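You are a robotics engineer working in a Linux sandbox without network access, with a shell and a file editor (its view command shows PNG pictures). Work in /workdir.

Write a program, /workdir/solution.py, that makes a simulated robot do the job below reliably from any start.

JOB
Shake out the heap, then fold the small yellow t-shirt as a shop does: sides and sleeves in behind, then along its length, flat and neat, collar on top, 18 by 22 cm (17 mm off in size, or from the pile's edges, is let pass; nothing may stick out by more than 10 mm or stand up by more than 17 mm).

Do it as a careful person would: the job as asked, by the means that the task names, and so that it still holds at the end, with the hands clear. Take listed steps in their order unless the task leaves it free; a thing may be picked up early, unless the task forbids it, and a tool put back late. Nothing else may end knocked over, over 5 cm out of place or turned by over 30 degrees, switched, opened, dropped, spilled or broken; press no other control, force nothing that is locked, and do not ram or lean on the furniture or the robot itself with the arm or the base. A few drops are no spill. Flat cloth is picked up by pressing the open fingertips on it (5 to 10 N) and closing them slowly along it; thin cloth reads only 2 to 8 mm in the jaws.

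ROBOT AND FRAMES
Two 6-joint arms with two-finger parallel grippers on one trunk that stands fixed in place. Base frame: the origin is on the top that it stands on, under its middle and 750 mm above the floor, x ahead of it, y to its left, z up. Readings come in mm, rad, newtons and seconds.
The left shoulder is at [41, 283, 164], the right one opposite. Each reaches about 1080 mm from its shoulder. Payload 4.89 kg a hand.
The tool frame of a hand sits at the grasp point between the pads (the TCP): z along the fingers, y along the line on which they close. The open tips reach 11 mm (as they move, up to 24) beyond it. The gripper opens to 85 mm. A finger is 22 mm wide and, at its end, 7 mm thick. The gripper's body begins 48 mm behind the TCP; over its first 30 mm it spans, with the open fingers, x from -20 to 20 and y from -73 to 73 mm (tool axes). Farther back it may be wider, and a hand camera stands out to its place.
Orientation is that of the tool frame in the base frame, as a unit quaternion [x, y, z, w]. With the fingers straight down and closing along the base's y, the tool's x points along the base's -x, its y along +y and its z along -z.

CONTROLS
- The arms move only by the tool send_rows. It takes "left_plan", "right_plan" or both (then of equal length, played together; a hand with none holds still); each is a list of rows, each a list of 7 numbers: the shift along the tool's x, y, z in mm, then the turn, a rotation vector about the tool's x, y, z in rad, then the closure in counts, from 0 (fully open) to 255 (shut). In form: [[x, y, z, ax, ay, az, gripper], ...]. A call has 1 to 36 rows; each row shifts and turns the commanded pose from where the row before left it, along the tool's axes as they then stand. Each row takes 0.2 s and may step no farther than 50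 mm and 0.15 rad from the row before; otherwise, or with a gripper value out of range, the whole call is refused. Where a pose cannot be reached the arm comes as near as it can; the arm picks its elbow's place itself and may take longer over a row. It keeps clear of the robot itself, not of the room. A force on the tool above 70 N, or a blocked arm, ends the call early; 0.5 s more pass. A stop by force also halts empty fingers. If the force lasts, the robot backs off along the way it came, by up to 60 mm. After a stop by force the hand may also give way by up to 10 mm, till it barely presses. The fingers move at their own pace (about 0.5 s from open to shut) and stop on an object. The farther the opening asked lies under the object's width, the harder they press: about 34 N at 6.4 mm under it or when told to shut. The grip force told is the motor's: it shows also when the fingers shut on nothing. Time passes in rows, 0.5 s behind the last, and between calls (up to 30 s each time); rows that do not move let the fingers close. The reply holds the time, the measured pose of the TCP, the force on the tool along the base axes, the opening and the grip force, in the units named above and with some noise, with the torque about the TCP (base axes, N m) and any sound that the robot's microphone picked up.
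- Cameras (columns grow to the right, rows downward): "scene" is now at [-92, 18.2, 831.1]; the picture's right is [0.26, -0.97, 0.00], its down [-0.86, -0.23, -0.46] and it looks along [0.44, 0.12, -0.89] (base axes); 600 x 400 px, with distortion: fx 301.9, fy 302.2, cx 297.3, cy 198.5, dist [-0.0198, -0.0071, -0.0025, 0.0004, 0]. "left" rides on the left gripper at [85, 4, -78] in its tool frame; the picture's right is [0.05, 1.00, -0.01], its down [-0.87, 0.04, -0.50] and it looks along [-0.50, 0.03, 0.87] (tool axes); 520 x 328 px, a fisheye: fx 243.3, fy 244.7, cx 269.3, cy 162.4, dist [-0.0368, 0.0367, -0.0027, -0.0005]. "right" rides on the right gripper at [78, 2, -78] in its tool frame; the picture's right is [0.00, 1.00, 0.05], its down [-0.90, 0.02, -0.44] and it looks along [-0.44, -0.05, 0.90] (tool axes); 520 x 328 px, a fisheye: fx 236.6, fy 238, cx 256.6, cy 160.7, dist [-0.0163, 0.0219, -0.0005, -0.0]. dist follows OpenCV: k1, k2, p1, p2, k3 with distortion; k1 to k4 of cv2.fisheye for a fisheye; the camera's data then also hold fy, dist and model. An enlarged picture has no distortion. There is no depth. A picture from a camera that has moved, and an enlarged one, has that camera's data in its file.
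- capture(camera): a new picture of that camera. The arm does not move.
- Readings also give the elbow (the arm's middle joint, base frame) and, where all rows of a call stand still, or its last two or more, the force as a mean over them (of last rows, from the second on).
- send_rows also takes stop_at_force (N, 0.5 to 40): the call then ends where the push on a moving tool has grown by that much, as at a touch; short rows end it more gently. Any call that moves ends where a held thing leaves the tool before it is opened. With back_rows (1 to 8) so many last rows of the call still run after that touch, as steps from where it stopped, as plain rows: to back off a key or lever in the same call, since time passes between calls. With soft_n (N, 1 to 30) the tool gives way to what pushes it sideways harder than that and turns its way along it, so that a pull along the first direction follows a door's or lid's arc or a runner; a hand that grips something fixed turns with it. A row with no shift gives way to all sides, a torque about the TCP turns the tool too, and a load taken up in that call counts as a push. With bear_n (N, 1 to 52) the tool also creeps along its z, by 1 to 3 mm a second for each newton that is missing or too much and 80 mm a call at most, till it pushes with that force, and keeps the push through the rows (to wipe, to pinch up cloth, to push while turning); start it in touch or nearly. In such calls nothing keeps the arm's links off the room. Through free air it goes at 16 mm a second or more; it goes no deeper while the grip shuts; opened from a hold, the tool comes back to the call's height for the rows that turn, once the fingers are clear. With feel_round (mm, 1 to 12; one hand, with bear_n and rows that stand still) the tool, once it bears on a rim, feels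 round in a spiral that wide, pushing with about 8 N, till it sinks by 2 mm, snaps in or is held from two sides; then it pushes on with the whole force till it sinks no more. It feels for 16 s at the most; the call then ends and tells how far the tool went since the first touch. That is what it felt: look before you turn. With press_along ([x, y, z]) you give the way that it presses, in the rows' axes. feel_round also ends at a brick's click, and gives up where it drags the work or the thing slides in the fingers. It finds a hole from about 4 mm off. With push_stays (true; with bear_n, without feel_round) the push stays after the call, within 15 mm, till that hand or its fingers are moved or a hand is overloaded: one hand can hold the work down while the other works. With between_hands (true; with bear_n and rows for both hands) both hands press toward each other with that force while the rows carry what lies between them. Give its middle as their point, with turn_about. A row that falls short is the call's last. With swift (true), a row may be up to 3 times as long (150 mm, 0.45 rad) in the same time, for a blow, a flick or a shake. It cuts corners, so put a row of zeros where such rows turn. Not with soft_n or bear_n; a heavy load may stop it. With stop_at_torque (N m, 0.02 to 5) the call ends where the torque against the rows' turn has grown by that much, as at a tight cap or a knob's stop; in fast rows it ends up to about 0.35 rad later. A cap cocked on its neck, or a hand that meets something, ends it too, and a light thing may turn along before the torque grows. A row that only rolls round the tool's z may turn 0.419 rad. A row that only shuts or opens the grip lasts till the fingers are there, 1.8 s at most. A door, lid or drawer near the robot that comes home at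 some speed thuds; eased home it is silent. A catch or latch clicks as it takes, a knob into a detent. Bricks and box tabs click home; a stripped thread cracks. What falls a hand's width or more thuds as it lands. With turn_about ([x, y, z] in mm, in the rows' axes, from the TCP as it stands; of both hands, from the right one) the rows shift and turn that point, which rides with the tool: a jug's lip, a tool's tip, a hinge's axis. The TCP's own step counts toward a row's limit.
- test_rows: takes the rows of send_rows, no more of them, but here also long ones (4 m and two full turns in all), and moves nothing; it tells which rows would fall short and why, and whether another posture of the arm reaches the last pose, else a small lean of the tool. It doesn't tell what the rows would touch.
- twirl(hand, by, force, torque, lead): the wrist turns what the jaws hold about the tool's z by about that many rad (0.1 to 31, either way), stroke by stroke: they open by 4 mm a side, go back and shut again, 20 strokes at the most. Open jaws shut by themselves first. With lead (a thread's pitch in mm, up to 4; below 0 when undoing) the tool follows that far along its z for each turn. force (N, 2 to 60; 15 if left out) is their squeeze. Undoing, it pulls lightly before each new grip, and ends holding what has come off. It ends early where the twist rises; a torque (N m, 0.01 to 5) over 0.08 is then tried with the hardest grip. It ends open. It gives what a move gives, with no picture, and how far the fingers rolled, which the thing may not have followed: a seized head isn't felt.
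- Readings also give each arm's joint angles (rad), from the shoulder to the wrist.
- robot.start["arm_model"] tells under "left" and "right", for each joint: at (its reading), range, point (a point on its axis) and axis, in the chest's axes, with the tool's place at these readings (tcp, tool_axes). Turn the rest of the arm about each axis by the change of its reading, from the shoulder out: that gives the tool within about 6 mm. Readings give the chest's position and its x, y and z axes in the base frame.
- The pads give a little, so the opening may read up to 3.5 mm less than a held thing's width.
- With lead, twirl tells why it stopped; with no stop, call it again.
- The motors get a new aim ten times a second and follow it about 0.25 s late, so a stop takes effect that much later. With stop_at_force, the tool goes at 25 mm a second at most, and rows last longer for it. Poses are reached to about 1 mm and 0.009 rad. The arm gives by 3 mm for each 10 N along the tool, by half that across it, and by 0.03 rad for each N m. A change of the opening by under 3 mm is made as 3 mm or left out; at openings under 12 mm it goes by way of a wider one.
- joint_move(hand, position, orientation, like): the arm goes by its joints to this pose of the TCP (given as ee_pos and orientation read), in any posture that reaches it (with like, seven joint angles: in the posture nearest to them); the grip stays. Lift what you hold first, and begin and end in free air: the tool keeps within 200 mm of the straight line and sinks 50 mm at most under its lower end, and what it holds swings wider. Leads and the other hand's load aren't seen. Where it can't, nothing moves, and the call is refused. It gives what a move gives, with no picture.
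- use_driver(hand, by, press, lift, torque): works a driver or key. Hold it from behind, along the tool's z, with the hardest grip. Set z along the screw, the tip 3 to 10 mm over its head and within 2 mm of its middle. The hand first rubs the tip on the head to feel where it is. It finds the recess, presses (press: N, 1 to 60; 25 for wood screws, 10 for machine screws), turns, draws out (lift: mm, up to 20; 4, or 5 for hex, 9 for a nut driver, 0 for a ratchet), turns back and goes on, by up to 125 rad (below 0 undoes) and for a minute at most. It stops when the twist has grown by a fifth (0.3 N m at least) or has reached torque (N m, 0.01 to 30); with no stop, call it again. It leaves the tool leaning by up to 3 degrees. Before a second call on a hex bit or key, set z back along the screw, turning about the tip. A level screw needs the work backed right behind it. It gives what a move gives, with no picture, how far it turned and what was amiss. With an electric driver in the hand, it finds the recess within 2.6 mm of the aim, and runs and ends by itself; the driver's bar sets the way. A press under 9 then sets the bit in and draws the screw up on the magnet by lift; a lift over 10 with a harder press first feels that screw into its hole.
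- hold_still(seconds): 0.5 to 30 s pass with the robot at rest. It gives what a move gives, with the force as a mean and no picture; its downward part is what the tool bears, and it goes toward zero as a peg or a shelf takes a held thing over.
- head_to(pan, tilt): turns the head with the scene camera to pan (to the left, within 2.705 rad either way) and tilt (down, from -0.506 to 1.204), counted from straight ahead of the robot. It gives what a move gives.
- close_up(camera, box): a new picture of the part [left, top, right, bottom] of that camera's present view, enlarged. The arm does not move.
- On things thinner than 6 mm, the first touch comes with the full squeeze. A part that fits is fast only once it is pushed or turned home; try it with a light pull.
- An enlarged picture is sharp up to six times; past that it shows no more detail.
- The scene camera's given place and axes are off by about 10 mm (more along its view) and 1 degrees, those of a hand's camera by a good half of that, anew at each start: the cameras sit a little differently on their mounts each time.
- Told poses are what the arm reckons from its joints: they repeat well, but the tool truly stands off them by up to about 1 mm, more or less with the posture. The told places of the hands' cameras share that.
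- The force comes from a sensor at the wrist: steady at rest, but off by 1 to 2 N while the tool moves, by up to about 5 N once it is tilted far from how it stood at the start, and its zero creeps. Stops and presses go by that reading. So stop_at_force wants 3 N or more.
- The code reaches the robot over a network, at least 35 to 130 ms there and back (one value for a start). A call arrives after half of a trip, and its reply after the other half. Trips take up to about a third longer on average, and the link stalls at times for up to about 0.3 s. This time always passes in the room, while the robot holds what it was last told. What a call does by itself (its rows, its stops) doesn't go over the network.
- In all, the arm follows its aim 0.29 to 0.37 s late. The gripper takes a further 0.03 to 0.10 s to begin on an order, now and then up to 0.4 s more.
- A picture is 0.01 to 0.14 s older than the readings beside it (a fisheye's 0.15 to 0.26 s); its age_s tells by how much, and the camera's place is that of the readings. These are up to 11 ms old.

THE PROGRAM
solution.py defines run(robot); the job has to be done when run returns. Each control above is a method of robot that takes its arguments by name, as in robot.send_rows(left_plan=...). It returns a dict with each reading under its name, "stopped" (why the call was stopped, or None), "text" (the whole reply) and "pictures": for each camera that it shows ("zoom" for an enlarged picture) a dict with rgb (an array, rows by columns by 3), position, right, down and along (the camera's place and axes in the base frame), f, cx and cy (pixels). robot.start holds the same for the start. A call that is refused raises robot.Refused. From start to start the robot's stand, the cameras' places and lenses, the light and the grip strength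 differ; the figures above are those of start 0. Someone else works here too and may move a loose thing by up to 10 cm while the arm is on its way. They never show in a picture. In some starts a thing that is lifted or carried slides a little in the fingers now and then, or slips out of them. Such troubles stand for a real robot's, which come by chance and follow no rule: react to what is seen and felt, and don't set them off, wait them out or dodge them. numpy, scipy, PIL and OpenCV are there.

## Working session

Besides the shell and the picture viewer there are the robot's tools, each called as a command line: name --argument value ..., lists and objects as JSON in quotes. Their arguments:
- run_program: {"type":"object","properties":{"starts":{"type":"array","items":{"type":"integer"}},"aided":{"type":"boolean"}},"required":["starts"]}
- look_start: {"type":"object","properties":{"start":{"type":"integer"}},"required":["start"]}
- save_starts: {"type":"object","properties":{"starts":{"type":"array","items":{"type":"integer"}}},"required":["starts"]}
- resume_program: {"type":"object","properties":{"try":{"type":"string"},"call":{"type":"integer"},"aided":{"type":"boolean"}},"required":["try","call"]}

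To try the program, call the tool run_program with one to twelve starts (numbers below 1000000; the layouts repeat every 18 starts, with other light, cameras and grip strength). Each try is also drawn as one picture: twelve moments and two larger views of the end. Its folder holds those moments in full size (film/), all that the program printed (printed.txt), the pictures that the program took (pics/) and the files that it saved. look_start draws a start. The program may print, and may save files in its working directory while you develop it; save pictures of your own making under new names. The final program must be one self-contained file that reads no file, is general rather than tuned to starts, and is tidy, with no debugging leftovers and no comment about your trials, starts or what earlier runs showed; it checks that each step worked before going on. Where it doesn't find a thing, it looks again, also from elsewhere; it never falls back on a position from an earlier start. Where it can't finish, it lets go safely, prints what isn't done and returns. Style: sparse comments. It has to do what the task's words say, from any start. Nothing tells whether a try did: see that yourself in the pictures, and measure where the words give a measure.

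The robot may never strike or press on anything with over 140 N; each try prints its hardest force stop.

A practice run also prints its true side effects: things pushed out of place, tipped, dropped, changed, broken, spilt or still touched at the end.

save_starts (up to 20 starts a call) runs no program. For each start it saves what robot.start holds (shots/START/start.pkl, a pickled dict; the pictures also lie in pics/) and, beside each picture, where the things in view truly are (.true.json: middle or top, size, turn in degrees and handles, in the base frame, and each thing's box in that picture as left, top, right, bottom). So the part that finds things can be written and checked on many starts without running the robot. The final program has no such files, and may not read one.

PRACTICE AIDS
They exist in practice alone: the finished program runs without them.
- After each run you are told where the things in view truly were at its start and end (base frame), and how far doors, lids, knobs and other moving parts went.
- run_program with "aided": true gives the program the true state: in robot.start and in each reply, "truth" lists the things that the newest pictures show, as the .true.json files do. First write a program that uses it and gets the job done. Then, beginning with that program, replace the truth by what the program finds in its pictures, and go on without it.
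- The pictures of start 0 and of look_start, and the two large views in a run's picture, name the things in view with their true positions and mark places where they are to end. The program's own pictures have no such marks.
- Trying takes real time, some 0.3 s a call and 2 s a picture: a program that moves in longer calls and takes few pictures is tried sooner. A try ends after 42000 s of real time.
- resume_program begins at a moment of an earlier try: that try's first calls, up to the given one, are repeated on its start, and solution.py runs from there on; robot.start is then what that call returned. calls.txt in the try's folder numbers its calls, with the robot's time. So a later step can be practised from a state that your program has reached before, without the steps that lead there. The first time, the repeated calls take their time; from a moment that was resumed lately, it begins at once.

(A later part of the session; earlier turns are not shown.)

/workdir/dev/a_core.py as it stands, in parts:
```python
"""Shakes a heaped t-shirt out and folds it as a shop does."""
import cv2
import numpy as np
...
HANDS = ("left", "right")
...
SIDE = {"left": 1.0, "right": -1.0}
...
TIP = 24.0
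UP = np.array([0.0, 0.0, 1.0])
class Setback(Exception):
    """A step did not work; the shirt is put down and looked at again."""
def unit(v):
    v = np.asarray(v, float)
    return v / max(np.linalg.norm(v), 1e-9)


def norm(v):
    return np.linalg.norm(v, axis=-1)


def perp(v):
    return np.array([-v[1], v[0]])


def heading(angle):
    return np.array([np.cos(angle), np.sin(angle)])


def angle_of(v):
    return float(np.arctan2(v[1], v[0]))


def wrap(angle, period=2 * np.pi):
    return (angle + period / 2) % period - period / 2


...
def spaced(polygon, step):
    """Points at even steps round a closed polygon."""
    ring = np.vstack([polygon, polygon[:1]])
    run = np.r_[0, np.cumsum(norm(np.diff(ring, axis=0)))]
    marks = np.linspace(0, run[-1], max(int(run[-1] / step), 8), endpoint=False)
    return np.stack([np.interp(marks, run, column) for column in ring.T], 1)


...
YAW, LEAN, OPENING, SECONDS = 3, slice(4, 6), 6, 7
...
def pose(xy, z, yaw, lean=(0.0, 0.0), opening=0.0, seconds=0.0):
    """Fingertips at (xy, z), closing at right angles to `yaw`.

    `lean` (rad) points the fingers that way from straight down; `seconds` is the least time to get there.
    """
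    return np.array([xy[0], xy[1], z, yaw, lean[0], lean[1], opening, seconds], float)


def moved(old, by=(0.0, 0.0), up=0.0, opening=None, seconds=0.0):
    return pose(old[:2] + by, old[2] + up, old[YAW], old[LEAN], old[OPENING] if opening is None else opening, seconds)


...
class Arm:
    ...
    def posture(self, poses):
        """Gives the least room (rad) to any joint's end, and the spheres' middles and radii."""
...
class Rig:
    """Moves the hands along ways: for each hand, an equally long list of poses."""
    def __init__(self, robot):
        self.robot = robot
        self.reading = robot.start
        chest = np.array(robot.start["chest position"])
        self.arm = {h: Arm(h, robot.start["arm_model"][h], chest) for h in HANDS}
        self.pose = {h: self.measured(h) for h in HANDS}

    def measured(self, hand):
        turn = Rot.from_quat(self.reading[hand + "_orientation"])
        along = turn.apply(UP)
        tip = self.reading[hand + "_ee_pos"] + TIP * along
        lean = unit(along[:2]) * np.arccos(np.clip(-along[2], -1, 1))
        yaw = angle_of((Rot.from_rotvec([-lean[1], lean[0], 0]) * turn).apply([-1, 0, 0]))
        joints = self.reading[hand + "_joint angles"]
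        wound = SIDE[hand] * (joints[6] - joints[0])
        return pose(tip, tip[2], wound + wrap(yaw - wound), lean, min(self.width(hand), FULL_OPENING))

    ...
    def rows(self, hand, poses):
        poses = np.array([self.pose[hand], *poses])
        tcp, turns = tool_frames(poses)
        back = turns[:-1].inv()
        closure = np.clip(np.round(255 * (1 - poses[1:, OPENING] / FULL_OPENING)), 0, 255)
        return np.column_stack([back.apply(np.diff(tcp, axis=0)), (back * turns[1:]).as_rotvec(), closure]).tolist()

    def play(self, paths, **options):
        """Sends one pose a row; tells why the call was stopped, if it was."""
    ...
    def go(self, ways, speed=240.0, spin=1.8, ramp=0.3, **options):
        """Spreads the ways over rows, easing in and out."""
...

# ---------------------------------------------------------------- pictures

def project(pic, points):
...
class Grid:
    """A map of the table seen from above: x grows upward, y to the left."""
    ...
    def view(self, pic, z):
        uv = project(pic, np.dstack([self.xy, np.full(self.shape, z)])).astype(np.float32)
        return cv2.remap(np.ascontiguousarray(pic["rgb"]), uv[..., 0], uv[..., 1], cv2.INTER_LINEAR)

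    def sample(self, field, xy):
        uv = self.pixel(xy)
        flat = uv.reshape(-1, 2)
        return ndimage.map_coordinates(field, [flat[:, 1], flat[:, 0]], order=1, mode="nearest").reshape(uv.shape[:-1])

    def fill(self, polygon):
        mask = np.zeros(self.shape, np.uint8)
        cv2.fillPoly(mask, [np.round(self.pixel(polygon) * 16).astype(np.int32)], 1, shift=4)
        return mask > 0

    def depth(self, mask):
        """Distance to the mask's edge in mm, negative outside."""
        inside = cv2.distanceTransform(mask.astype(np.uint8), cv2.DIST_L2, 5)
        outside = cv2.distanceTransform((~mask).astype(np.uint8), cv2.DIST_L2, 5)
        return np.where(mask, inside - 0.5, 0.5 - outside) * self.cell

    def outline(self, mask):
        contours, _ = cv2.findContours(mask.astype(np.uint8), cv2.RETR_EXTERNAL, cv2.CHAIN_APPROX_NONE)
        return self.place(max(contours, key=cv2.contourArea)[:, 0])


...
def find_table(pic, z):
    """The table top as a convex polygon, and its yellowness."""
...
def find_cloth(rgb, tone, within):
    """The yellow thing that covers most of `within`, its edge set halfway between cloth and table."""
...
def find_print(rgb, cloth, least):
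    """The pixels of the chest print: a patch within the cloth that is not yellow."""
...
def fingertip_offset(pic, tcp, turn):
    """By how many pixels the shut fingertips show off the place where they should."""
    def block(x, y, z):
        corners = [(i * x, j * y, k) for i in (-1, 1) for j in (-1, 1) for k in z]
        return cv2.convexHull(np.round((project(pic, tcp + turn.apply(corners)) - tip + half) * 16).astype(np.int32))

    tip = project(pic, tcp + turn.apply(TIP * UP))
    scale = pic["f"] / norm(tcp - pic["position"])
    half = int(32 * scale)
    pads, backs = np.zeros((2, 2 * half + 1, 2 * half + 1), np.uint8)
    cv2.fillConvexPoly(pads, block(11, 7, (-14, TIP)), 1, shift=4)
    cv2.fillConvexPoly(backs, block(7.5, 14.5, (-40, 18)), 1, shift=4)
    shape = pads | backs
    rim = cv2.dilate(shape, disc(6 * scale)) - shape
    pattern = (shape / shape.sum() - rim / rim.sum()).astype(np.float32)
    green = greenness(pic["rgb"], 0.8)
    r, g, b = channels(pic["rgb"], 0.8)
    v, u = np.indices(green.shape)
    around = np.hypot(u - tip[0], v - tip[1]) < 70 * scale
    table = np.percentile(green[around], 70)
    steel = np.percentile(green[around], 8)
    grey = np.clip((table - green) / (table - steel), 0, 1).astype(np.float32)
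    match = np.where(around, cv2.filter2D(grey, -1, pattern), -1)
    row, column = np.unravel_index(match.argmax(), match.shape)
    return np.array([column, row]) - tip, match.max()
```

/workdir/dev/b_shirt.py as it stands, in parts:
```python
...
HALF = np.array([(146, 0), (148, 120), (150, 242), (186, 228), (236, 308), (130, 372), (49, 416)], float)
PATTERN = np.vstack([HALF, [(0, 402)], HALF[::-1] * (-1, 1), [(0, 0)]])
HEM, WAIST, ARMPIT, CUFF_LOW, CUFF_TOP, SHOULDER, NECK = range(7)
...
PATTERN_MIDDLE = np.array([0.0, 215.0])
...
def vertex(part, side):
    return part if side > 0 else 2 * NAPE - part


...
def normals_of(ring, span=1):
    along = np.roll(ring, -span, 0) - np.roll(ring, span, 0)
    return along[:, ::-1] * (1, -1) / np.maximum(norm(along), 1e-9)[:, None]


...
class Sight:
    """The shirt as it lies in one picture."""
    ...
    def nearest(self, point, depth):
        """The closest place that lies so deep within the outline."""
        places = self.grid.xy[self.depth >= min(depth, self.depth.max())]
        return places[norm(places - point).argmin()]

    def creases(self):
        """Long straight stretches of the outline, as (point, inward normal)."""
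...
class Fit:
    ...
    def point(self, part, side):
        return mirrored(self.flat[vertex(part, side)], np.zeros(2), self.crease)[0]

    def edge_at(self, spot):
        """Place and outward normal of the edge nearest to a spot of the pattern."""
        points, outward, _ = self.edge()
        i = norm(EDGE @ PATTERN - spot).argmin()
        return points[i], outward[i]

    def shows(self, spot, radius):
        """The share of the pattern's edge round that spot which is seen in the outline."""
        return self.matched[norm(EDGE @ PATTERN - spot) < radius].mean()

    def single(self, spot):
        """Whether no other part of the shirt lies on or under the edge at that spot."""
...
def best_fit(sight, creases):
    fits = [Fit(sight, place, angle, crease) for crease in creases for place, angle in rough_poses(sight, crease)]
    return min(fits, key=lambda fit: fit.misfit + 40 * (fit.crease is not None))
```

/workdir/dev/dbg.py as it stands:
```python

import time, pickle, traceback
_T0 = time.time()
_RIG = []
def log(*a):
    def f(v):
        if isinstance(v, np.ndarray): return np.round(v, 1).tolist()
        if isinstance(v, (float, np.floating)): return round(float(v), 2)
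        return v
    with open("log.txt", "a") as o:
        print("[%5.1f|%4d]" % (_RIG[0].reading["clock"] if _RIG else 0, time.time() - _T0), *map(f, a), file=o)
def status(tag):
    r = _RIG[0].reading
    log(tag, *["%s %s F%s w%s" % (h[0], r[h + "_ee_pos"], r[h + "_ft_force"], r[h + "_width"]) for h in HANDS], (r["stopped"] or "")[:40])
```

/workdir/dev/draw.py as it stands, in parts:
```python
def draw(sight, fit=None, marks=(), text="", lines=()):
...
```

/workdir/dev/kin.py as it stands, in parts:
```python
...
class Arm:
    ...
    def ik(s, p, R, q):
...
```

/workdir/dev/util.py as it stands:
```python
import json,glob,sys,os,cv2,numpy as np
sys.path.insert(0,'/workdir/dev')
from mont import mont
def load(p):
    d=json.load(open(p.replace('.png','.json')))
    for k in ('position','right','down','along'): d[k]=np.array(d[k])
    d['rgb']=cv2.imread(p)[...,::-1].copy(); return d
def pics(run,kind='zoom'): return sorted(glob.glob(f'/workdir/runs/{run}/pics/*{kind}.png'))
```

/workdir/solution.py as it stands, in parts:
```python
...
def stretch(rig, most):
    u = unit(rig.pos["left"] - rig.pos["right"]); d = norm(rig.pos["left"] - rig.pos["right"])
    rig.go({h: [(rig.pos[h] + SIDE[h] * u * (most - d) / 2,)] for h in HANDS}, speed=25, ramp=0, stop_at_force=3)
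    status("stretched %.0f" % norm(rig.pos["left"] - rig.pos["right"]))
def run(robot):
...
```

View /workdir/m1.png

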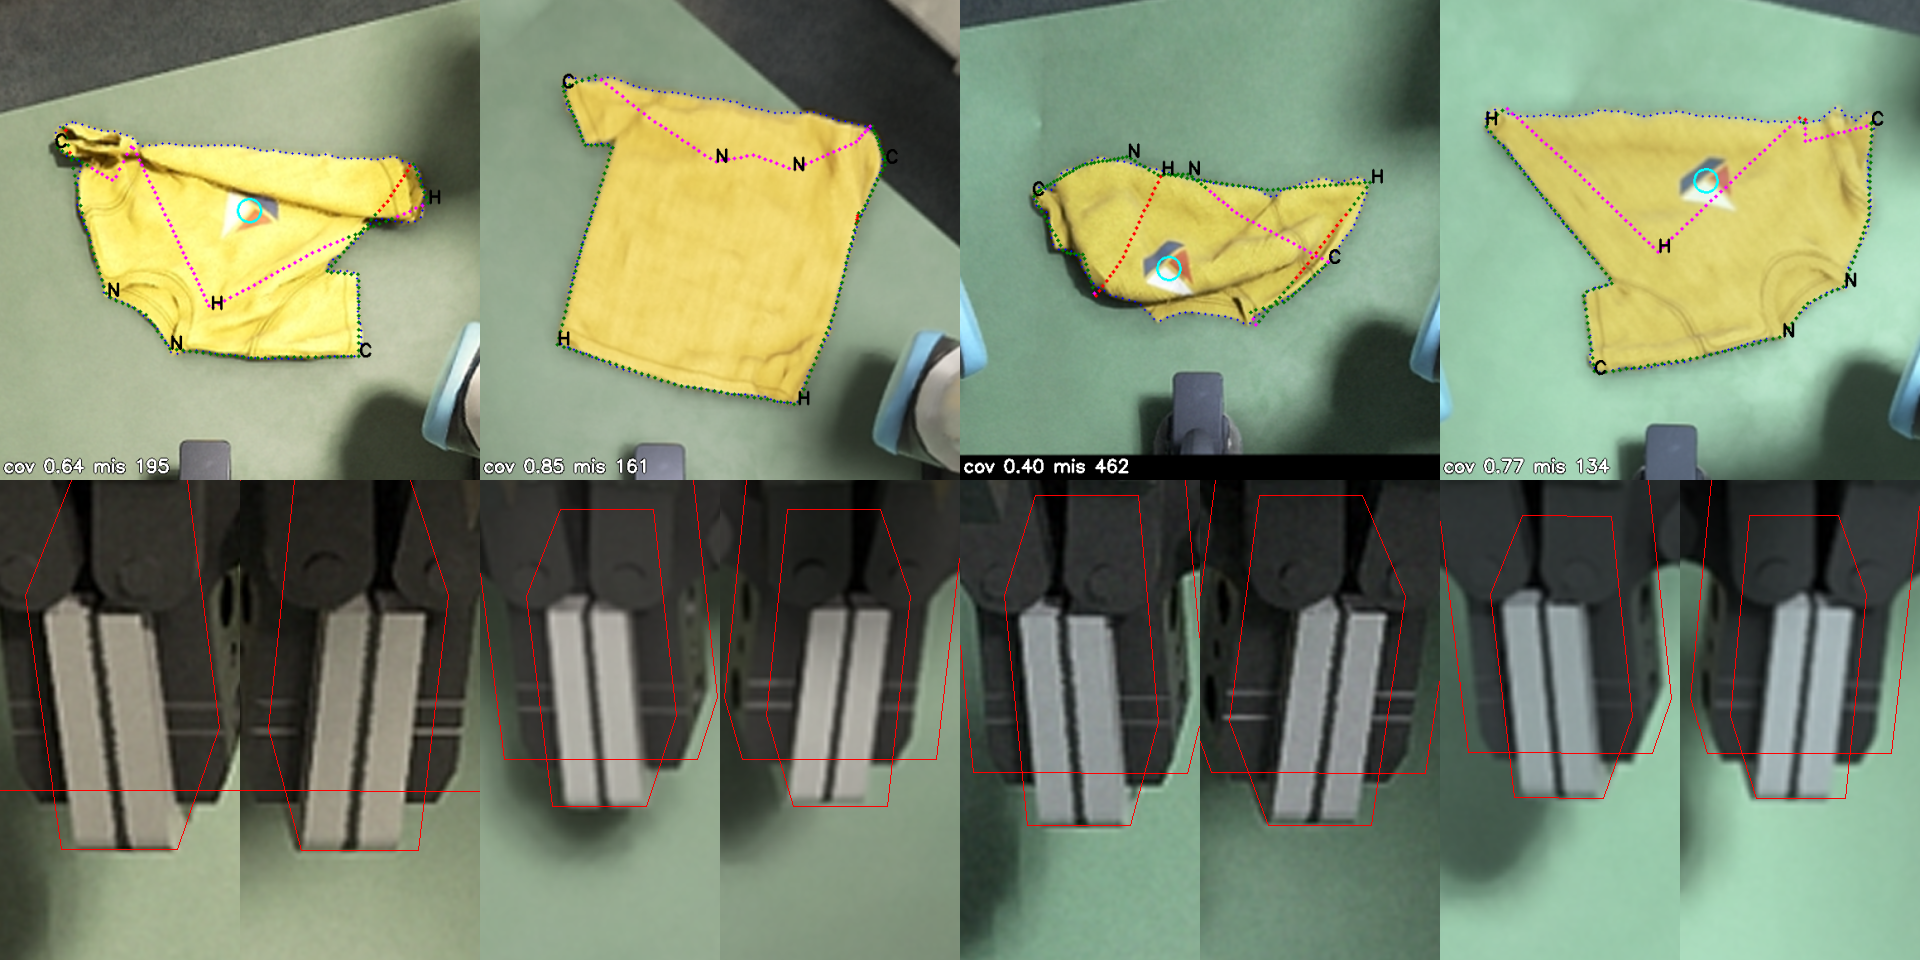

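```bash
cd /workdir && sed -i 's/block(11, 7, (-14, TIP))/block(11, 6.5, (-14, TIP))/; s/block(7.5, 14.5, (-40, 18))/block(7.5, 13, (-40, 19.5))/' dev/a_core.py && cat > dev/c_bench.py <<'E'


# ---------------------------------------------------------------- the work place

HEAD_TILT = 1.0
TRAVEL = 380.0
PRESS = 6.0
HELD = 1.2


class Grip:
    """A pinch that ends at `spot`; the open fingers stand `offset` from it."""

    def __init__(self, spot, yaw, opening=36.0, offset=None):
        self.spot, self.yaw, self.opening = np.asarray(spot, float), yaw, opening
        self.offset = 5 * heading(yaw) if offset is None else offset

    @classmethod
    def at_edge(cls, edge, outward, bite):
        """The inner finger stays put `bite` within the edge while the outer one sweeps the edge up to it."""
        opening = bite + 9
        return cls(edge - bite * outward, angle_of(perp(outward)), opening, outward * (opening / 2 - 2))

    def facing(self, yaw):
        return Grip(self.spot, yaw, self.opening, self.offset)

    def way(self, table):
        start = self.spot + self.offset
        return [pose(start, table + 120, self.yaw, opening=self.opening),
                pose(start, table + 20, self.yaw, opening=self.opening),
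                pose(start, table + 4, self.yaw, opening=self.opening, seconds=0.3)]


class Bench:
    """The table, the camera over it, and the basic things that the hands do there."""

    def __init__(self, robot):
        self.robot = robot
        self.rig = Rig(robot)
        self.grid = Grid(2.0, (-120.0, 860.0), (-600.0, 600.0))
        self.correction = np.zeros(6)
        self.z = 0.0
        self.top = self.tone = self.free = None
        self.rest = {h: pose((410, SIDE[h] * 190), 340, -SIDE[h] * 0.8, opening=36) for h in HANDS}
        self.aside = {h: pose((420, SIDE[h] * 430), 340, -SIDE[h] * 0.8, opening=36) for h in HANDS}

    def corrected(self, pic, correction=None):
        correction = self.correction if correction is None else correction
        turn = Rot.from_rotvec(correction[:3])
        axes = {name: turn.apply(pic[name]) for name in ("right", "down", "along")}
        return {**pic, **axes, "position": pic["position"] + correction[3:]}

    def overview(self):
        self.camera = self.corrected(self.robot.capture(camera="scene")["pictures"]["scene"])
        return self.camera

    def enlarged(self, points, margin):
        uv = project(self.camera, points).reshape(-1, 2)
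        height, width = self.camera["rgb"].shape[:2]
        low = np.clip(uv.min(0) - margin, 0, (width - 20, height - 20))
        high = np.clip(uv.max(0) + margin, low + 20, (width, height))
        reply = self.robot.close_up(camera="scene", box=[int(v) for v in (*low, *high)])
        note_truth(reply)  #D
        return self.corrected(reply["pictures"]["zoom"])

    def map_table(self, pic):
        polygon, self.tone = find_table(pic, self.z)
        self.top = self.grid.fill(polygon)
        xy = self.grid.xy
        free = self.top & (norm(xy) > 70) & ~((xy[..., 0] < 100) & (np.abs(xy[..., 1]) < 40))
        for h, arm in self.rig.arm.items():
            free &= np.abs(xy - arm.base[:2]).max(-1) > 100
            _, middles, radii = arm.posture(self.rest[h][None])
            for middle, radius in zip(middles[0], radii):
                gain = (pic["position"][2] - self.z) / max(pic["position"][2] - middle[2], 1)
                if gain < 2:
                    shadow = pic["position"] + gain * (middle - pic["position"])
                    free &= norm(xy - shadow[:2]) > gain * radius
        self.free = self.grid.depth(free)

    def survey(self):
        """Finds the table, its height by touch, and the camera's true place from the fingertips."""
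        self.robot.head_to(pan=0.0, tilt=HEAD_TILT)
        self.rig.go({h: [moved(self.rest[h], opening=0)] for h in HANDS}, TRAVEL)
        first = self.overview()
        self.map_table(first)
        marks, heights, tried = [], [], []
        for _ in range(3):
            for lift, wish in ((140, (170, 150)), (45, (500, 260))):
                marks += self.show_fingertips(lift, wish, tried)
            heights += self.touch_table()
            self.park(opening=0)
            lowest = sorted(heights)[:2]
            if len(marks) >= 3 and len(lowest) == 2 and lowest[1] - lowest[0] < 2.5:
                break
        if not heights:
            raise Setback("the table's top was not felt")
        self.z = float(np.mean([z for z in heights if z < min(heights) + 2.5]))

        def errors(c):
            seen = [(project(self.corrected(pic, c), tip) - pixel) * norm(tip - pic["position"]) / pic["f"]
                    for pic, tip, pixel in marks]
            return np.concatenate([c[:3] / 0.02, c[3:] / 12, *seen])

        self.correction = least_squares(errors, np.zeros(6), x_scale=[0.01] * 3 + [10] * 3, loss="soft_l1", f_scale=2).x
        log("survey", heights, np.round(self.correction, 4).tolist(), errors(self.correction)[6:])  #D
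        self.map_table(self.corrected(first))

    def show_fingertips(self, lift, wish, tried):
        pic = self.overview()
        cloth = find_cloth(self.grid.view(pic, self.z), self.tone, self.top)
        clear = np.minimum(self.free, -self.grid.depth(cloth) - (70 if lift < 100 else 0))
        eye = pic["position"]
        backs = self.grid.xy[::10, ::10][clear[::10, ::10] > 40]
        spots = backs + (eye[:2] - backs) * lift / eye[2]
        ways = {}
        for h in HANDS:
            for spot in spots[np.argsort(norm(spots - np.multiply(wish, (1, SIDE[h]))))][:200]:
                toward = unit(eye[:2] - spot)
                shown = pose(spot, lift, angle_of(-toward), 0.45 * toward)
                way = [moved(shown, up=160 - lift), shown]
                if all(norm(spot - old) > 30 for old in tried) and self.rig.room({**ways, h: way}) > 10:
                    ways[h] = way
                    tried.append(spot)
                    break
        if ways:
            self.rig.go(ways, TRAVEL)
        marks = []
        for h in ways:
            tcp = np.array(self.rig.reading[h + "_ee_pos"])
            turn = Rot.from_quat(self.rig.reading[h + "_orientation"])
            tip = tcp + turn.apply(TIP * UP)
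            zoom = self.enlarged(tip, 34)
            offset, match = fingertip_offset(zoom, tcp, turn)
            log("tip", h, tip, offset, match)  #D
            if match > 0.45:
                marks.append((zoom, tip, project(zoom, tip) + offset))
        return marks

    def touch_table(self):
        rig, heights = self.rig, []
        for h in HANDS:
            if rig.pose[h][2] < 100:
                rig.go({h: [pose(rig.pose[h], 20, rig.pose[h][YAW])]})
                if rig.go({h: [moved(rig.pose[h], up=-45)]}, 12, ramp=0, stop_at_force=4) and rig.pose[h][2] < 15:
                    heights.append(float(rig.pose[h][2]))
        return heights

    def park(self, opening=36.0):
        rig = self.rig
        if any(norm(rig.pose[h][:3] - self.rest[h][:3]) > 5 for h in HANDS):
            rig.go({h: [moved(rig.pose[h], up=max(self.z + 130 - rig.pose[h][2], 0)), moved(self.rest[h], opening=opening)]
                    for h in HANDS}, TRAVEL)

    def look(self, thickness=3.0):
        """Parks the hands and finds the shirt; if it isn't seen, looks again with the arms swung aside."""
        self.park()
        for _ in range(2):
            rough = find_cloth(self.grid.view(self.overview(), self.z), self.tone, self.top)
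            if rough.sum() * self.grid.cell ** 2 > 6000:
                ring = self.grid.outline(rough)
                pic = self.enlarged(np.column_stack([ring, np.full(len(ring), self.z)]), 10)
                rgb = self.grid.view(pic, self.z + thickness)
                mask = find_cloth(rgb, self.tone, self.top)
                if mask.sum() > 0.8 * rough.sum():
                    keep(self, pic)  #D
                    return Sight(self.grid, rgb, mask)
            self.rig.go({h: [self.aside[h]] for h in HANDS}, TRAVEL)
        raise Setback("the shirt is not in sight")

    def with_idle(self, ways):
        """Sends a hand that has no way of its own aside."""
        count = len(next(iter(ways.values())))
        return {h: ways.get(h, [self.aside[h]] * count) for h in HANDS}

    def share_out(self, grips, then):
        """Gives each grip a hand and a turn of the wrist, so that the ways `then(hand -> index, grip)` can follow."""
        best = (0.0, None, None)
        for hands in ([(h,) for h in HANDS] if len(grips) == 1 else [HANDS, HANDS[::-1]]):
            choices = []
            for h, grip in zip(hands, grips):
                bearing = self.rig.arm[h].bearing(grip.spot)
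                twist = wrap(grip.yaw - bearing, np.pi)
                choices.append([grip.facing(bearing + t) for t in (twist, twist - np.copysign(np.pi, twist))])
            for chosen in itertools.product(*choices):
                held = dict(zip(hands, chosen))
                after = then(held)
                room = self.rig.room(self.with_idle({h: held[h].way(self.z)[::2] + after[h] for h in held}), self.rest)
                effort = sum(abs(g.yaw - self.rest[h][YAW]) + norm(g.spot - self.rest[h][:2]) / 300 for h, g in held.items())
                score = min(room, 30) * (1 - 0.04 * effort)
                if score > best[0]:
                    best = (score, held, after)
        return best

    def pinch(self, held, by_touch=False):
        rig = self.rig
        if by_touch:
            rig.go(self.with_idle({h: [moved(g.way(self.z)[0], up=20), moved(g.way(self.z)[1], up=15)]
                                   for h, g in held.items()}), TRAVEL)
            rig.go({h: g.way(self.z)[2:] for h, g in held.items()}, 25, ramp=0, stop_at_force=PRESS)
        else:
            rig.go(self.with_idle({h: g.way(self.z) for h, g in held.items()}), TRAVEL)
        status("down")  #D
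        shut = [0, 0.25, 0.5, 0.75, 1]
        stopped = rig.play({h: [moved(rig.pose[h], -s * g.offset, opening=(1 - s) * g.opening) for s in shut]
                            for h, g in held.items()}, bear_n=PRESS)
        status("pinched")  #D
        if stopped:
            raise Setback(stopped)
        self.check_hold(held)

    def check_hold(self, hands):
        for h in hands:
            if self.rig.width(h) < HELD:
                raise Setback(f"the {h} hand holds no cloth")

    def let_go(self, hands, opening=30.0):
        """Opens, draws back along the fingers and parks."""
        rig, ways = self.rig, {}
        for h in HANDS:
            now = rig.pose[h]
            if h in hands:
                back, up = -unit(now[LEAN]) * np.sin(norm(now[LEAN])), np.cos(norm(now[LEAN]))
                loose = moved(now, 3 * back, 4 + norm(back) * opening / 2, opening, 0.3)
                clear = moved(loose, 45 * back, 45 * up, seconds=0.3)
                ways[h] = [loose, moved(loose, 4 * back, 4 * up, seconds=0.3), clear, moved(clear, up=80), self.rest[h]]
            else:
                ways[h] = [now] * 4 + [self.rest[h]]
        rig.go(ways, TRAVEL)
        status("let go")  #D

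    def put_down(self):
        """Lowers whatever is still held onto the table and lets go."""
        rig = self.rig
        holding = [h for h in HANDS if rig.pose[h][OPENING] < 1 and rig.width(h) >= HELD]
        try:
            if holding:
                rig.go({h: [moved(rig.pose[h], up=min(self.z + 90 - rig.pose[h][2], 1))] for h in holding})
        finally:
            self.let_go(HANDS, 50.0)
E
sed -i 's/^import cv2$/import itertools\n\nimport cv2/' dev/a_core.py
cat > dev/d_job.py <<'E'


# ---------------------------------------------------------------- shaking out

HANG_AT = np.array([300.0, 0.0])
LONGEST = 520.0
UNKNOWN_BY_ONE = np.array([(-30, -15), (30, -15), (100, 300), (60, 440), (-60, 440), (-100, 300)], float)
UNKNOWN_BY_TWO = np.array([(-230, -15), (230, -15), (190, 200), (110, 330), (-110, 330), (-190, 200)], float)
SHOULDER_GRIP = np.array([105.0, 386.0])
HEM_GRIP = np.array([128.0, 0.0])


class Hold:
    """Cloth carried by one or both hands, on a line that runs from the right hand to the left one."""

    def __init__(self, held, inward):
        self.hands = [h for h in HANDS if h in held]
        spots = [held[h].spot for h in self.hands]
        self.middle = np.mean(spots, 0)
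        self.span = norm(spots[0] - spots[-1])
        line = spots[0] - spots[-1] if len(spots) == 2 else perp(inward)
        self.angle = np.pi / 2 + wrap(angle_of(line) - np.pi / 2)
        self.twist = {h: held[h].yaw - self.angle for h in self.hands}
        self.twist = {h: t - wrap(t, np.pi / 2) for h, t in self.twist.items()}

    def ways(self, stages):
        """Stages are (middle, z, angle of the line, lean)."""
        return {h: [pose(middle + SIDE[h] * heading(angle) * self.span / 2, z, angle + self.twist[h], lean)
                    for middle, z, angle, lean in stages] for h in self.hands}


class Spreader:
    """Lifts the shirt by the best places in sight, shakes it and lays it out again."""

    def __init__(self, bench, folder):
        self.bench, self.rig, self.folder = bench, bench.rig, folder
        self.last_spots = []
        self.history = []

    def known_holds(self, fit):
        """(name, grips, their places in the pattern), best first."""
        def free(spot, radius=45):
            return fit.shows(spot, radius) >= 0.6 and fit.single(spot)

        def edge_grip(spot, bite):
            edge, outward = fit.edge_at(spot)
            return Grip.at_edge(edge + outward * np.clip(fit.sight.inside(edge), -12, 12), outward, bite)

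        holds = []
        for name, spot in (("shoulders", SHOULDER_GRIP), ("hem", HEM_GRIP)):
            spots = [spot, spot * (-1, 1)]
            if all(free(s) for s in spots):
                holds.append((name, [edge_grip(s, 26) for s in spots], np.array(spots)))
        for side in (1, -1):
            spots = PATTERN[[vertex(HEM, side), vertex(CUFF_TOP, side)]]
            if all(free(s, 35) for s in spots):
                holds.append(("side", self.tip_grips(fit.sight, fit.point(HEM, side), fit.point(CUFF_TOP, side)), spots))
        return holds

    @staticmethod
    def tip_grips(sight, *tips):
        spots = [sight.nearest(tip, 13) for tip in tips]
        along = spots[0] - (spots[1] if len(spots) == 2 else sight.middle)
        return [Grip(spot, angle_of(along), 40.0) for spot in spots]

    def tips(self, sight):
        """Corners that stick out of the outline, with how sharply they do."""
        ring = sight.ring
        sharp = ((2 * ring - np.roll(ring, 10, 0) - np.roll(ring, -10, 0)) * normals_of(ring, 10)).sum(1) / 2
        peaks = np.flatnonzero((sharp == ndimage.maximum_filter1d(sharp, 17, mode="wrap")) & (sharp > 8))
        return [(ring[i], sharp[i], sight.normals[i]) for i in peaks
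                if self.bench.grid.sample(self.bench.free, sight.nearest(ring[i], 13)) > -30
                and self.bench.on_table(sight.nearest(ring[i], 13))]

    def blind_holds(self, sight):
        tips, ranked = self.tips(sight), []
        for (a, sharp_a, _), (b, sharp_b, _) in itertools.combinations(tips, 2):
            again = len(self.last_spots) == 2 and all(norm(np.array(self.last_spots) - p).min() < 70 for p in (a, b))
            if norm(a - b) > 300 and not again:
                ranked.append((1000 + norm(a - b) + 2 * (sharp_a + sharp_b), "ends", self.tip_grips(sight, a, b)))
        for tip, sharp, outward in tips:
            hidden = max(outward @ unit(tip - self.bench.camera["position"][:2]) - 0.2, 0) * (sight.cover < 0.35)
            again = any(norm(tip - old) < 70 for old in self.last_spots)
            ranked.append((norm(tip - sight.middle) + 3 * sharp - 120 * hidden - 150 * again, "tip",
                           self.tip_grips(sight, tip)))
        ranked.append((-1000, "middle", [Grip(sight.nearest(sight.middle, 25), 0.0, 40.0)]))
        return [(name, grips, None) for _, name, grips in sorted(ranked, key=lambda r: -r[0])]

    def step(self, sight, fit):
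        bench = self.bench
        holds = (self.known_holds(fit) if fit else []) + self.blind_holds(sight)
        holds.sort(key=lambda hold: self.history[-2:] == [hold[0]] * 2)
        for name, grips, spots in holds:
            if not all(bench.on_table(g.spot) for g in grips):
                continue
            height = self.hanging_shape(spots, len(grips))[:, 1].max() + 50
            _, held, ways = bench.share_out(grips, lambda held: self.lift_ways(held, sight, spots, height))
            if held:
                break
        else:
            raise Setback("no part of the shirt is in reach")
        if spots is not None and next(iter(held)) != "left":
            spots = spots[::-1]
        self.history.append(name)
        show(sight, fit, [g.spot for g in grips], name)  #D
        self.last_spots = [g.spot for g in grips]
        bench.pinch(held, by_touch=sight.cover < 0.55)
        self.rig.go(ways)
        bench.check_hold(held)
        hold = Hold(held, sight.middle - grips[0].spot)
        hold.middle = self.hang_place()
        if len(held) == 2:
            hold.angle = np.pi / 2
            hold.span = self.stretch(LONGEST if spots is None else norm(spots[0] - spots[1]) + 10)
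        self.shake(hold)
        direction = None
        if spots is not None:
            direction = 1 if self.front_in_sight() else -1
        self.lay(hold, spots, direction)

    def hang_place(self):
        line = np.stack([np.arange(220.0, HANG_AT[0] + 60, 10), np.zeros(14)], 1)
        return line[np.minimum(self.bench.grid.sample(self.bench.free, line), 220).argmax()]

    def lift_ways(self, held, sight, spots, height):
        hold = Hold(held, sight.middle - next(iter(held.values())).spot)
        z, level = self.bench.z, np.zeros(2)
        first = {h: pose(g.spot + 0.3 * (sight.middle - hold.middle), z + 150, g.yaw) for h, g in held.items()}
        if len(held) == 2:
            hold.span = max(hold.span - 15, 170 if spots is None else norm(spots[0] - spots[1]) - 70)
        top = hold.ways([(self.hang_place(), z + height, np.pi / 2 if len(held) == 2 else hold.angle, level)])
        return {h: [first[h]] + top[h] for h in held}

    @staticmethod
    def hanging_shape(spots, count):
        """The outline as (toward the left hand, down from the hands)."""
        if spots is None:
            return UNKNOWN_BY_TWO if count == 2 else UNKNOWN_BY_ONE
        along, middle = unit(spots[0] - spots[1]), spots.mean(0)
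        below = perp(along) * np.sign(perp(along) @ (PATTERN_MIDDLE - middle))
        return (PATTERN - middle - 20 * below) @ np.stack([along, below], 1)

    def stretch(self, most):
        rig = self.rig
        span = rig.pose["left"][1] - rig.pose["right"][1]
        if most > span + 4:
            rig.go({h: [moved(rig.pose[h], (0, SIDE[h] * (most - span) / 2))] for h in HANDS}, 25, ramp=0, stop_at_force=3.2)
        status("stretched")  #D
        self.bench.check_hold(HANDS)
        return rig.pose["left"][1] - rig.pose["right"][1] - 8

    def shake(self, hold):
        z = self.rig.pose[hold.hands[0]][2]
        swings = [(0, 0), (60, 0), (-60, 30), (70, -20), (-60, 30), (40, 0), (0, 0)]
        stages = [(hold.middle + (ahead, 0), z + up, hold.angle, np.zeros(2)) for ahead, up in swings]
        stopped = self.rig.play(hold.ways(stages), swift=True)
        if stopped:
            raise Setback(stopped)
        self.bench.check_hold(hold.hands)

    def front_in_sight(self):
        """Whether the hanging shirt turns its print to the camera."""
        tops = np.array([self.rig.pose[h][:3] for h in HANDS])
        sheet = np.vstack([tops, tops[::-1] - 330 * UP])
        pic = self.bench.enlarged(sheet, 45)
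        within = cv2.fillConvexPoly(np.zeros(pic["rgb"].shape[:2], np.uint8), project(pic, sheet).astype(np.int32), 1) > 0
        cloth = find_cloth(pic["rgb"], self.bench.tone, within)
        log("front", find_print(pic["rgb"], cloth & within, 40).sum())  #D
        return find_print(pic["rgb"], cloth & within, 40).any()

    def lay_stages(self, end, angle, travel, drop, lean):
        z = self.bench.z
        path = [(drop - 20, drop + 25, 0), (0.78 * drop, 0.9 * drop, 0), (0.45 * drop, 0.55 * drop, 0.3),
                (0.18 * drop, 0.22 * drop, 0.8), (22, 24, 1), (0, 12, 1)]
        return [(end - before * travel, z + up, angle, -share * lean * travel) for before, up, share in path]

    def lay(self, hold, spots, direction):
        """Draws the cloth out on the table; direction 1 is toward the robot, -1 away from it."""
        bench = self.bench
        shape = self.hanging_shape(spots, len(hold.hands))
        edge = spaced(shape, 35)
        middles = bench.grid.xy[::8, ::8][bench.free[::8, ::8] > 70]
        middles = middles[norm(middles - HANG_AT) < 300]
        options = []
        for turn in np.radians(np.arange(-60, 61, 10) if len(hold.hands) == 2 else np.arange(-180, 180, 15)):
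            angle = hold.angle + turn
            for sign in ((-1,) if len(hold.hands) == 1 else (1, -1) if direction is None else (direction,)):
                travel = sign * perp(heading(angle))
                points = edge[:, :1] * heading(angle) - edge[:, 1:] * travel
                ends = middles - points.mean(0)
                clear = bench.grid.sample(bench.free, ends[:, None] + points).min(1)
                awkward = 6 * abs(turn) if len(hold.hands) == 2 else 25 * abs(travel[0]) + 2 * abs(turn)
                scores = np.minimum(clear, 35) - 0.05 * norm(middles - (330, 0)) - awkward
                options += [(scores[i], ends[i], angle, travel) for i in np.argsort(-scores)[:12]]
        options.sort(key=lambda option: -option[0])
        best = None
        for score, end, angle, travel in options:
            if best and score <= best[0]:
                break
            for lean in (0.5, 0.25, 0.0):
                ways = hold.ways(self.lay_stages(end, angle, travel, shape[:, 1].max(), lean))
                if self.rig.room(ways) > 5:
                    score -= 20 * (0.5 - lean)
                    if spots is not None:
                        flat = end + shape[:, :1] * heading(angle) - shape[:, 1:] * travel
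                        score -= 3 * max(18 - self.folder.ease(flat), 0)
                    if not best or score > best[0]:
                        best = (score, ways)
                    break
        if not best:
            raise Setback("there is no room to lay the shirt out")
        log("lay", best[0], *[w[-1] for w in best[1].values()])  #D
        self.rig.go(best[1], 230)
        status("laid")  #D
        self.last_spots = [self.rig.pose[h][:2] for h in hold.hands]
        bench.let_go(hold.hands)


# ---------------------------------------------------------------- folding

WIDTH, LENGTH = 180.0, 220.0


class Frame:
    """The shirt's own axes on the table: across from its middle line, and up from its hem."""

    def __init__(self, origin, axis):
        self.origin, self.axis = origin, unit(axis)
        self.across = -perp(self.axis)

    @classmethod
    def of(cls, vertices):
        def mean(*parts):
            return np.mean([vertices[vertex(p, s)] for p in parts for s in (1, -1)], 0)
        return cls(mean(HEM), mean(NECK) - mean(HEM))

    def to_table(self, points):
        points = np.asarray(points, float)
        return self.origin + points[..., :1] * self.across + points[..., 1:] * self.axis

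    def to_shirt(self, points):
        return (points - self.origin) @ np.stack([self.across, self.axis], 1)


class Folder:
    def __init__(self, bench):
        self.bench, self.rig = bench, bench.rig

    def plan(self, grips, line, outward, rise, bend, layers, steps=8):
        """Shares out a fold of the gripped edge over the line through `line`."""
        def arcs(held, lean):
            ways = {}
            for h, grip in held.items():
                radius = (grip.spot - line) @ outward
                ways[h] = []
                for share in np.arange(1, steps + 1) / steps:
                    gone = (2 * radius - bend) * (1 - np.cos(np.pi * share)) / 2
                    up = rise * radius * np.sin(np.pi * share) + (layers + 9 * np.sin(lean)) * share
                    ways[h].append(pose(grip.spot - gone * outward, self.bench.z + 2 + up, grip.yaw,
                                        lean * share * outward, seconds=2.0 / steps))
            return ways

        for lean in (0.7, 0.45, 0.2):
            ease, held, ways = self.bench.share_out(grips, lambda held: arcs(held, lean))
            if held:
                return ease * lean / 0.7, held, ways
        return 0.0, None, None

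    def side_plan(self, frame, side, hem, cuff, steps=8):
        outward = side * frame.across
        grips = [Grip.at_edge(hem, outward, VAR["hem_bite"]), Grip.at_edge(cuff, outward, 32)]
        return self.plan(grips, frame.origin + outward * WIDTH / 2, outward, 0.8, 7, 7, steps)

    def length_plan(self, frame, shoulders, line, steps=8):
        grips = [Grip.at_edge(edge, frame.axis, 24) for edge in shoulders]
        return self.plan(grips, frame.to_table((0, line)), frame.axis, VAR["rise"], 14, 12, steps)

    def ease(self, vertices):
        """How freely the arms could fold a shirt that lay there."""
        frame = Frame.of(vertices)
        eases = [self.side_plan(frame, s, *frame.to_table(HALF[[HEM, CUFF_TOP]] * (s, 1) + [(0, 20), (0, 0)]), 2)[0]
                 for s in (1, -1)]
        return min(*eases, self.length_plan(frame, frame.to_table([(68, 405), (-68, 405)]), 200, 2)[0])

    def carry_out(self, plan, sight):
        _, held, ways = plan
        if not held:
            raise Setback("the fold is out of reach")
        show(sight, None, [g.spot for g in held.values()] + [w[-1][:2] for w in ways.values()], "fold")  #D
        self.bench.pinch(held)
        snap(self.bench)  #D
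        self.rig.go(ways, 170)
        status("folded")  #D
        snap(self.bench)  #D
        self.bench.check_hold(held)
        self.bench.let_go(held, 26.0)

    @staticmethod
    def edge_along(sight, start, way):
        """Where a line from inside the shirt leaves its outline."""
        run = np.arange(0.0, 330)
        inside = sight.inside(start + run[:, None] * way) > 0
        return start + way * (np.argmin(inside) - 0.5)

    def cuff_tip(self, sight, frame, side):
        points = frame.to_shirt(sight.ring) * (side, 1)
        points = points[points[:, 1] > 170]
        reach = points[:, 0].max()
        return frame.to_table((side * reach, points[points[:, 0] > reach - 25, 1].mean())), reach

    def lies_ready(self, fit):
        if fit is None or fit.crease is not None or fit.sight.print is not None:
            return False
        frame = Frame.of(fit.flat)
        log("ready?", fit.misfit, fit.sight.cover, [self.cuff_tip(fit.sight, frame, s)[1] for s in (1, -1)], frame.to_shirt(fit.flat))  #D
        return fit.misfit < 200 and fit.sight.cover > 0.88 and min(self.cuff_tip(fit.sight, frame, s)[1] for s in (1, -1)) > 185

    def fold(self, fit):
        sight, frame = fit.sight, Frame.of(fit.flat)
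        for side in (1, -1):
            hem = self.edge_along(sight, fit.point(HEM, side) + 22 * frame.axis - 40 * side * frame.across, side * frame.across)
            self.carry_out(self.side_plan(frame, side, hem, self.cuff_tip(sight, frame, side)[0]), sight)
            sight = self.bench.look(5)
            log("widths", [[round(frame.to_shirt(self.edge_along(sight, frame.to_table((0, h)), s * frame.across))[0]) for h in range(20, 390, 45)] for s in (1, -1)])  #D
        top = frame.to_shirt(sight.ring)[:, 1].max()
        shoulders = [self.edge_along(sight, frame.to_table((s * 68, 250)), frame.axis) for s in (1, -1)]
        self.carry_out(self.length_plan(frame, shoulders, top - 216), sight)
        sight = self.bench.look(10)
        p = frame.to_shirt(sight.ring); log("packet", top, p.min(0), p.max(0))  #D
        show(sight, None, [], "end", [frame.to_table([(-90, top - 216), (90, top - 216), (90, top - 436), (-90, top - 436)])])  #D


def run(robot):
    bench = Bench(robot)
    begin(robot, bench)  #D
    bench.survey()
    folder = Folder(bench)
    spreader = Spreader(bench, folder)
    for _ in range(6):
        try:
            sight = bench.look()
            fit = best_fit(sight, [None] + sight.creases()) if sight.cover > 0.5 else None
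            log("look", sight.cover, fit and fit.misfit)  #D
            if fit and fit.misfit > 330:
                fit = None
            if folder.lies_ready(fit):
                show(sight, fit, [], "ready")  #D
                folder.fold(fit)
                return
            spreader.step(sight, fit)
        except Setback as trouble:
            log("SETBACK", trouble, bench.rig.reading["text"][-600:].replace("\n", "|"))  #D
            bench.put_down()
    show(bench.look(), None, [], "gave up")  #D
E
python3 - <<'E'
s=open('/workdir/dev/c_bench.py').read()
s=s.replace('''    def survey(self):''','''    def on_table(self, spot):
        return self.grid.sample(self.brink, spot) > 12

    def survey(self):''').replace('''        xy = self.grid.xy
        free =''','''        self.brink = self.grid.depth(self.top)
        xy = self.grid.xy
        free =''').replace("self.top = self.tone = self.free = None","self.camera = self.top = self.brink = self.tone = self.free = None")
open('/workdir/dev/c_bench.py','w').write(s)
E
cat >> dev/dbg.py <<'E'
_N = [0, 0]
VAR = {}
def begin(robot, bench):
    _RIG.append(bench.rig)
    k = int(round(robot.start["pictures"]["scene"]["f"] * 10)) if "scene" in robot.start["pictures"] else 0
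    VAR.update(variant(k)); log("variant", VAR)
def note_truth(reply):
    for t in reply.get("truth", [])[:1]:
        if t["lies_open"] > 0.25 or t["top_z"] > 200:
            log("truth", *[str(np.array(t[k]).astype(int).tolist()).replace(" ", "") for k in ("own_corners", "neck")], t["lies_open"], "top", t["top_z"], t["centre"], {k: v for k, v in t.items() if k not in ("own_corners", "neck", "lies_open", "top_z", "centre", "name", "corners")} or "")
def keep(bench, pic):
    _N[1] += 1
    pickle.dump(dict(pic=pic, z=bench.z, tone=bench.tone, top=np.packbits(bench.top), corr=bench.correction), open("look%02d.pkl" % _N[1], "wb"))
def show(sight, fit, marks, text, lines=()):
    _N[0] += 1; log("ACT", _N[0], text, *marks)
    cv2.imwrite("v%02d.jpg" % _N[0], draw(sight, fit, marks, text, lines))
def snap(bench):
    if VAR.get("snap"):
        for h in HANDS: bench.robot.capture(camera=h)
E
cat > dev/var.py <<'E'
def variant(k):
    return dict(hem_bite=[18, 25][k % 2], rise=[0.55, 0.8][k // 2 % 2], snap=1)
_run = run
def run(robot):
    try: _run(robot)
    except Exception: log(traceback.format_exc()); status("fail")
E
cat > dev/build.sh <<'E'
cd /workdir; cat dev/a_core.py dev/b_shirt.py dev/c_bench.py dev/d_job.py dev/draw.py dev/dbg.py dev/var.py > solution.py
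E
cat > dev/fake.py <<'E'
"""Kinematic stand-in: replays pictures, checks row limits and catches plain bugs."""
import sys,pickle,time,os; sys.path.insert(0,'/workdir/dev')
from util import *
from scipy.spatial.transform import Rotation as Rot
from kin import Arm as KArm
class Fake:
    class Refused(Exception): pass
    def __init__(s,n,shots):
        s.start=pickle.load(open(f'/workdir/shots/{n}/start.pkl','rb')); s.r=dict(s.start); s.shots=shots; s.i=0; s.held=False
        s.k={h:KArm(s.start['arm_model'][h],np.array([0,0,164.])) for h in('left','right')}; s.q={h:s.k[h].at for h in s.k}
    def head_to(s,**k): return s.r
    def hold_still(s,**k): return s.r
    def test_rows(s,**k): return {'text':'every row is in reach'}
    def capture(s,camera): return {'pictures':{camera:s.shots[min(s.i,len(s.shots)-1)]}}
    def close_up(s,camera,box): return {'pictures':{'zoom':s.shots[min(s.i,len(s.shots)-1)]}}
    def send_rows(s,**k):
        r=s.r=dict(s.r); r['stopped']=None
        for h in s.k:
            if h+'_plan' not in k: continue
            p=np.array(r[h+'_ee_pos']); R=Rot.from_quat(r[h+'_orientation']); rows=np.array(k[h+'_plan']); m=3 if k.get('swift') else 1
            assert len(rows)<=36 and np.linalg.norm(rows[:,:3],axis=1).max()<=50*m and np.linalg.norm(rows[:,3:6],axis=1).max()<=.15*m,rows
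            for row in rows:
                p=p+R.apply(row[:3]); R=R*Rot.from_rotvec(row[3:6])
                q=s.k[h].ik(p,R.as_matrix(),s.q[h])
                if q is None: print('IK FAIL',h,p)
                else: s.q[h]=q
                if 'stop_at_force' in k and p[2]<21: r['stopped']='force'; break
            r[h+'_ee_pos']=np.round(p,1).tolist(); r[h+'_orientation']=R.as_quat().tolist(); r[h+'_width']=max(4,round(85-rows[-1,6]/3))
            r[h+'_joint angles']=np.insert(s.q[h],2,0).tolist()
            if 'bear_n' in k: s.held=True
        if s.held and min(r['left_width'],r['right_width'])>20: s.held=False; s.i+=1
        r['clock']+=len(rows)*.2+.7
        return r
if __name__=='__main__':
    os.makedirs('/tmp/f',exist_ok=True); os.chdir('/tmp/f'); os.system('rm -f /tmp/f/*')
    G={}; exec(open('/workdir/solution.py').read(),G)
    n=int(sys.argv[1]); sh=[load(pics(f'006_start{n}','scene')[1]),load(pics(f'006_start{n}')[5]),load(pics(f'006_start{n}')[-1])]
    flat=dict(sh[0]); flat['rgb']=flat['rgb'].copy()
    P=G['turned'](G['PATTERN']-[0,215],-1.3)+[340,20]
    cv2.fillPoly(flat['rgb'],[np.round(G['project'](flat,np.c_[P,0*P[:,0]])).astype(np.int32)],(230,200,60)); sh.append(flat)
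    G['run'](Fake(n,sh)); print(open('log.txt').read())
E
sh dev/build.sh; time python3 dev/fake.py 9 | grep -v "down\|let go\|pinched\|laid" | cut -c1-210
```

```text
[  0.0|   0] variant {'hem_bite': 25, 'rise': 0.8, 'snap': 1}
[  3.6|   0] tip left [171.7, 150.3, 140.0] [20.2, 7.6] 0.27
[  3.6|   0] tip right [171.7, -150.2, 140.0] [-6.9, 21.5] 0.2
[  5.9|   0] tip left [507.5, 265.2, 45.0] [3.9, 5.0] 0.35
[  5.9|   0] tip right [488.6, -246.2, 45.0] [3.0, -6.0] 0.21
[ 21.7|   0] tip left [138.3, 150.4, 140.0] [21.9, -6.5] 0.21
[ 21.7|   0] tip right [138.3, -150.2, 140.0] [-12.6, 11.3] 0.32
[ 24.0|   0] tip left [469.6, 265.2, 45.0] [5.5, -2.7] 0.34
[ 24.0|   0] tip right [469.7, -284.1, 45.0] [-7.3, -8.9] 0.23
[ 39.6|   0] tip left [171.7, 116.9, 140.0] [8.6, 7.6] 0.33
[ 39.6|   0] tip right [171.7, -116.9, 140.0] [1.6, 22.5] 0.26
[ 41.9|   0] tip left [507.5, 227.3, 45.0] [-5.4, 5.0] 0.34
[ 41.9|   0] tip right [450.7, -246.3, 45.0] [-3.6, -12.9] 0.24
[ 55.6|   0] survey [-3.6999999999999993, -3.6999999999999993, -3.7000000000000064, -3.6999999999999993, -3.6999999999999993, -3.7000000000000064] [0.0, 0.0, 0.0, 0.0, 0.0, 0.0] []
[ 55.6|   1] look 0.3 None
[ 55.6|   1] ACT 1 tip [316.0, 36.0]
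[ 66.7|   1] lay 28.82 [355.4, 232.1, 8.3, 1.5, -0.1, -0.5, 0.0, 0.0]
[ 74.9|   1] look 0.47 None
[ 74.9|   1] ACT 2 ends [434.0, 124.0] [402.0, -276.0]
[ 87.0|   1] stretched l [320.0, 260.0, 400.3] F[-0.2, 0.1, -0.3] w4 r [320.0, -260.0, 400.3] F[0.0, -0.2, 0.0] w4 
[ 89.1|   1] lay 31.42 [553.8, 237.3, 8.3, -1.7, -0.5, 0.1, 0.0, 0.0] [464.9, -266.9, 8.3, 1.4, -0.5, 0.1, 0.0, 0.0]
[ 95.9|   2] look 0.77 189.45
[ 95.9|   2] ACT 3 shoulders [194.2, -37.6] [311.8, -186.3]
[104.9|   2] stretched l [320.0, 110.0, 436.3] F[-0.2, 0.1, -0.3] w4 r [320.0, -110.0, 436.3] F[0.0, -0.2, 0.0] w4 
[107.0|   2] front 111
[107.0|   3] lay 29.02 [188.7, 114.0, 8.3, -1.6, 0.2, -0.0, 0.0, 0.0] [188.7, -98.0, 8.3, 1.6, 0.2, -0.0, 0.0, 0.0]
[114.4|   3] look 1.04 182.28
[114.4|   3] ready? 182.28 1.04 [np.float64(251.40688575282266), np.float64(225.43573031329421)] [[146.8, -4.9], [155.9, 113.1], [160.3, 235.6], [193.9, 218.7], [251.6, 302.4], [128.0, 379.6], [42.9, 435.1], [-
[114.4|   3] ACT 4 ready
[114.4|   3] ACT 5 fold [185.9, -150.7] [479.4, -157.3] [167.6, -94.0] [402.3, 82.4]
[122.3|   3] folded l [162.9, -79.2, 29.5] F[-0.2, 0.1, -0.3] w4 r [397.6, 97.2, 29.5] F[0.0, -0.2, 0.0] w4 
[125.8|   3] widths [[147, 151, 155, 157, 159, 211, 242, 196, 122], [-146, -146, -144, -145, -145, -182, -210, -198, -114]]
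[125.8|   3] ACT 6 fold [120.2, 85.1] [363.4, 238.3] [137.3, 32.2] [424.2, 49.4]
[133.7|   3] folded l [140.5, 22.2, 30.8] F[-0.2, 0.1, -0.3] w4 r [427.3, 39.5, 30.8] F[0.0, -0.2, 0.0] w4 
[137.4|   4] widths [[147, 151, 155, 157, 159, 211, 242, 196, 122], [-146, -146, -144, -145, -145, -182, -210, -198, -114]]
[137.4|   4] ACT 7 fold [526.3, 16.8] [470.4, 141.7] [224.2, -80.3] [196.9, 53.8]
[145.3|   4] folded l [192.4, 52.3, 35.6] F[-0.2, 0.1, -0.3] w4 r [219.7, -81.7, 35.6] F[0.0, -0.2, 0.0] w4 
[148.4|   4] packet 442.87 [-224.6, -6.3] [247.9, 439.2]
[148.4|   4] ACT 8 end

real	0m4.818s
user	0m4.609s
sys	0m0.297s
```

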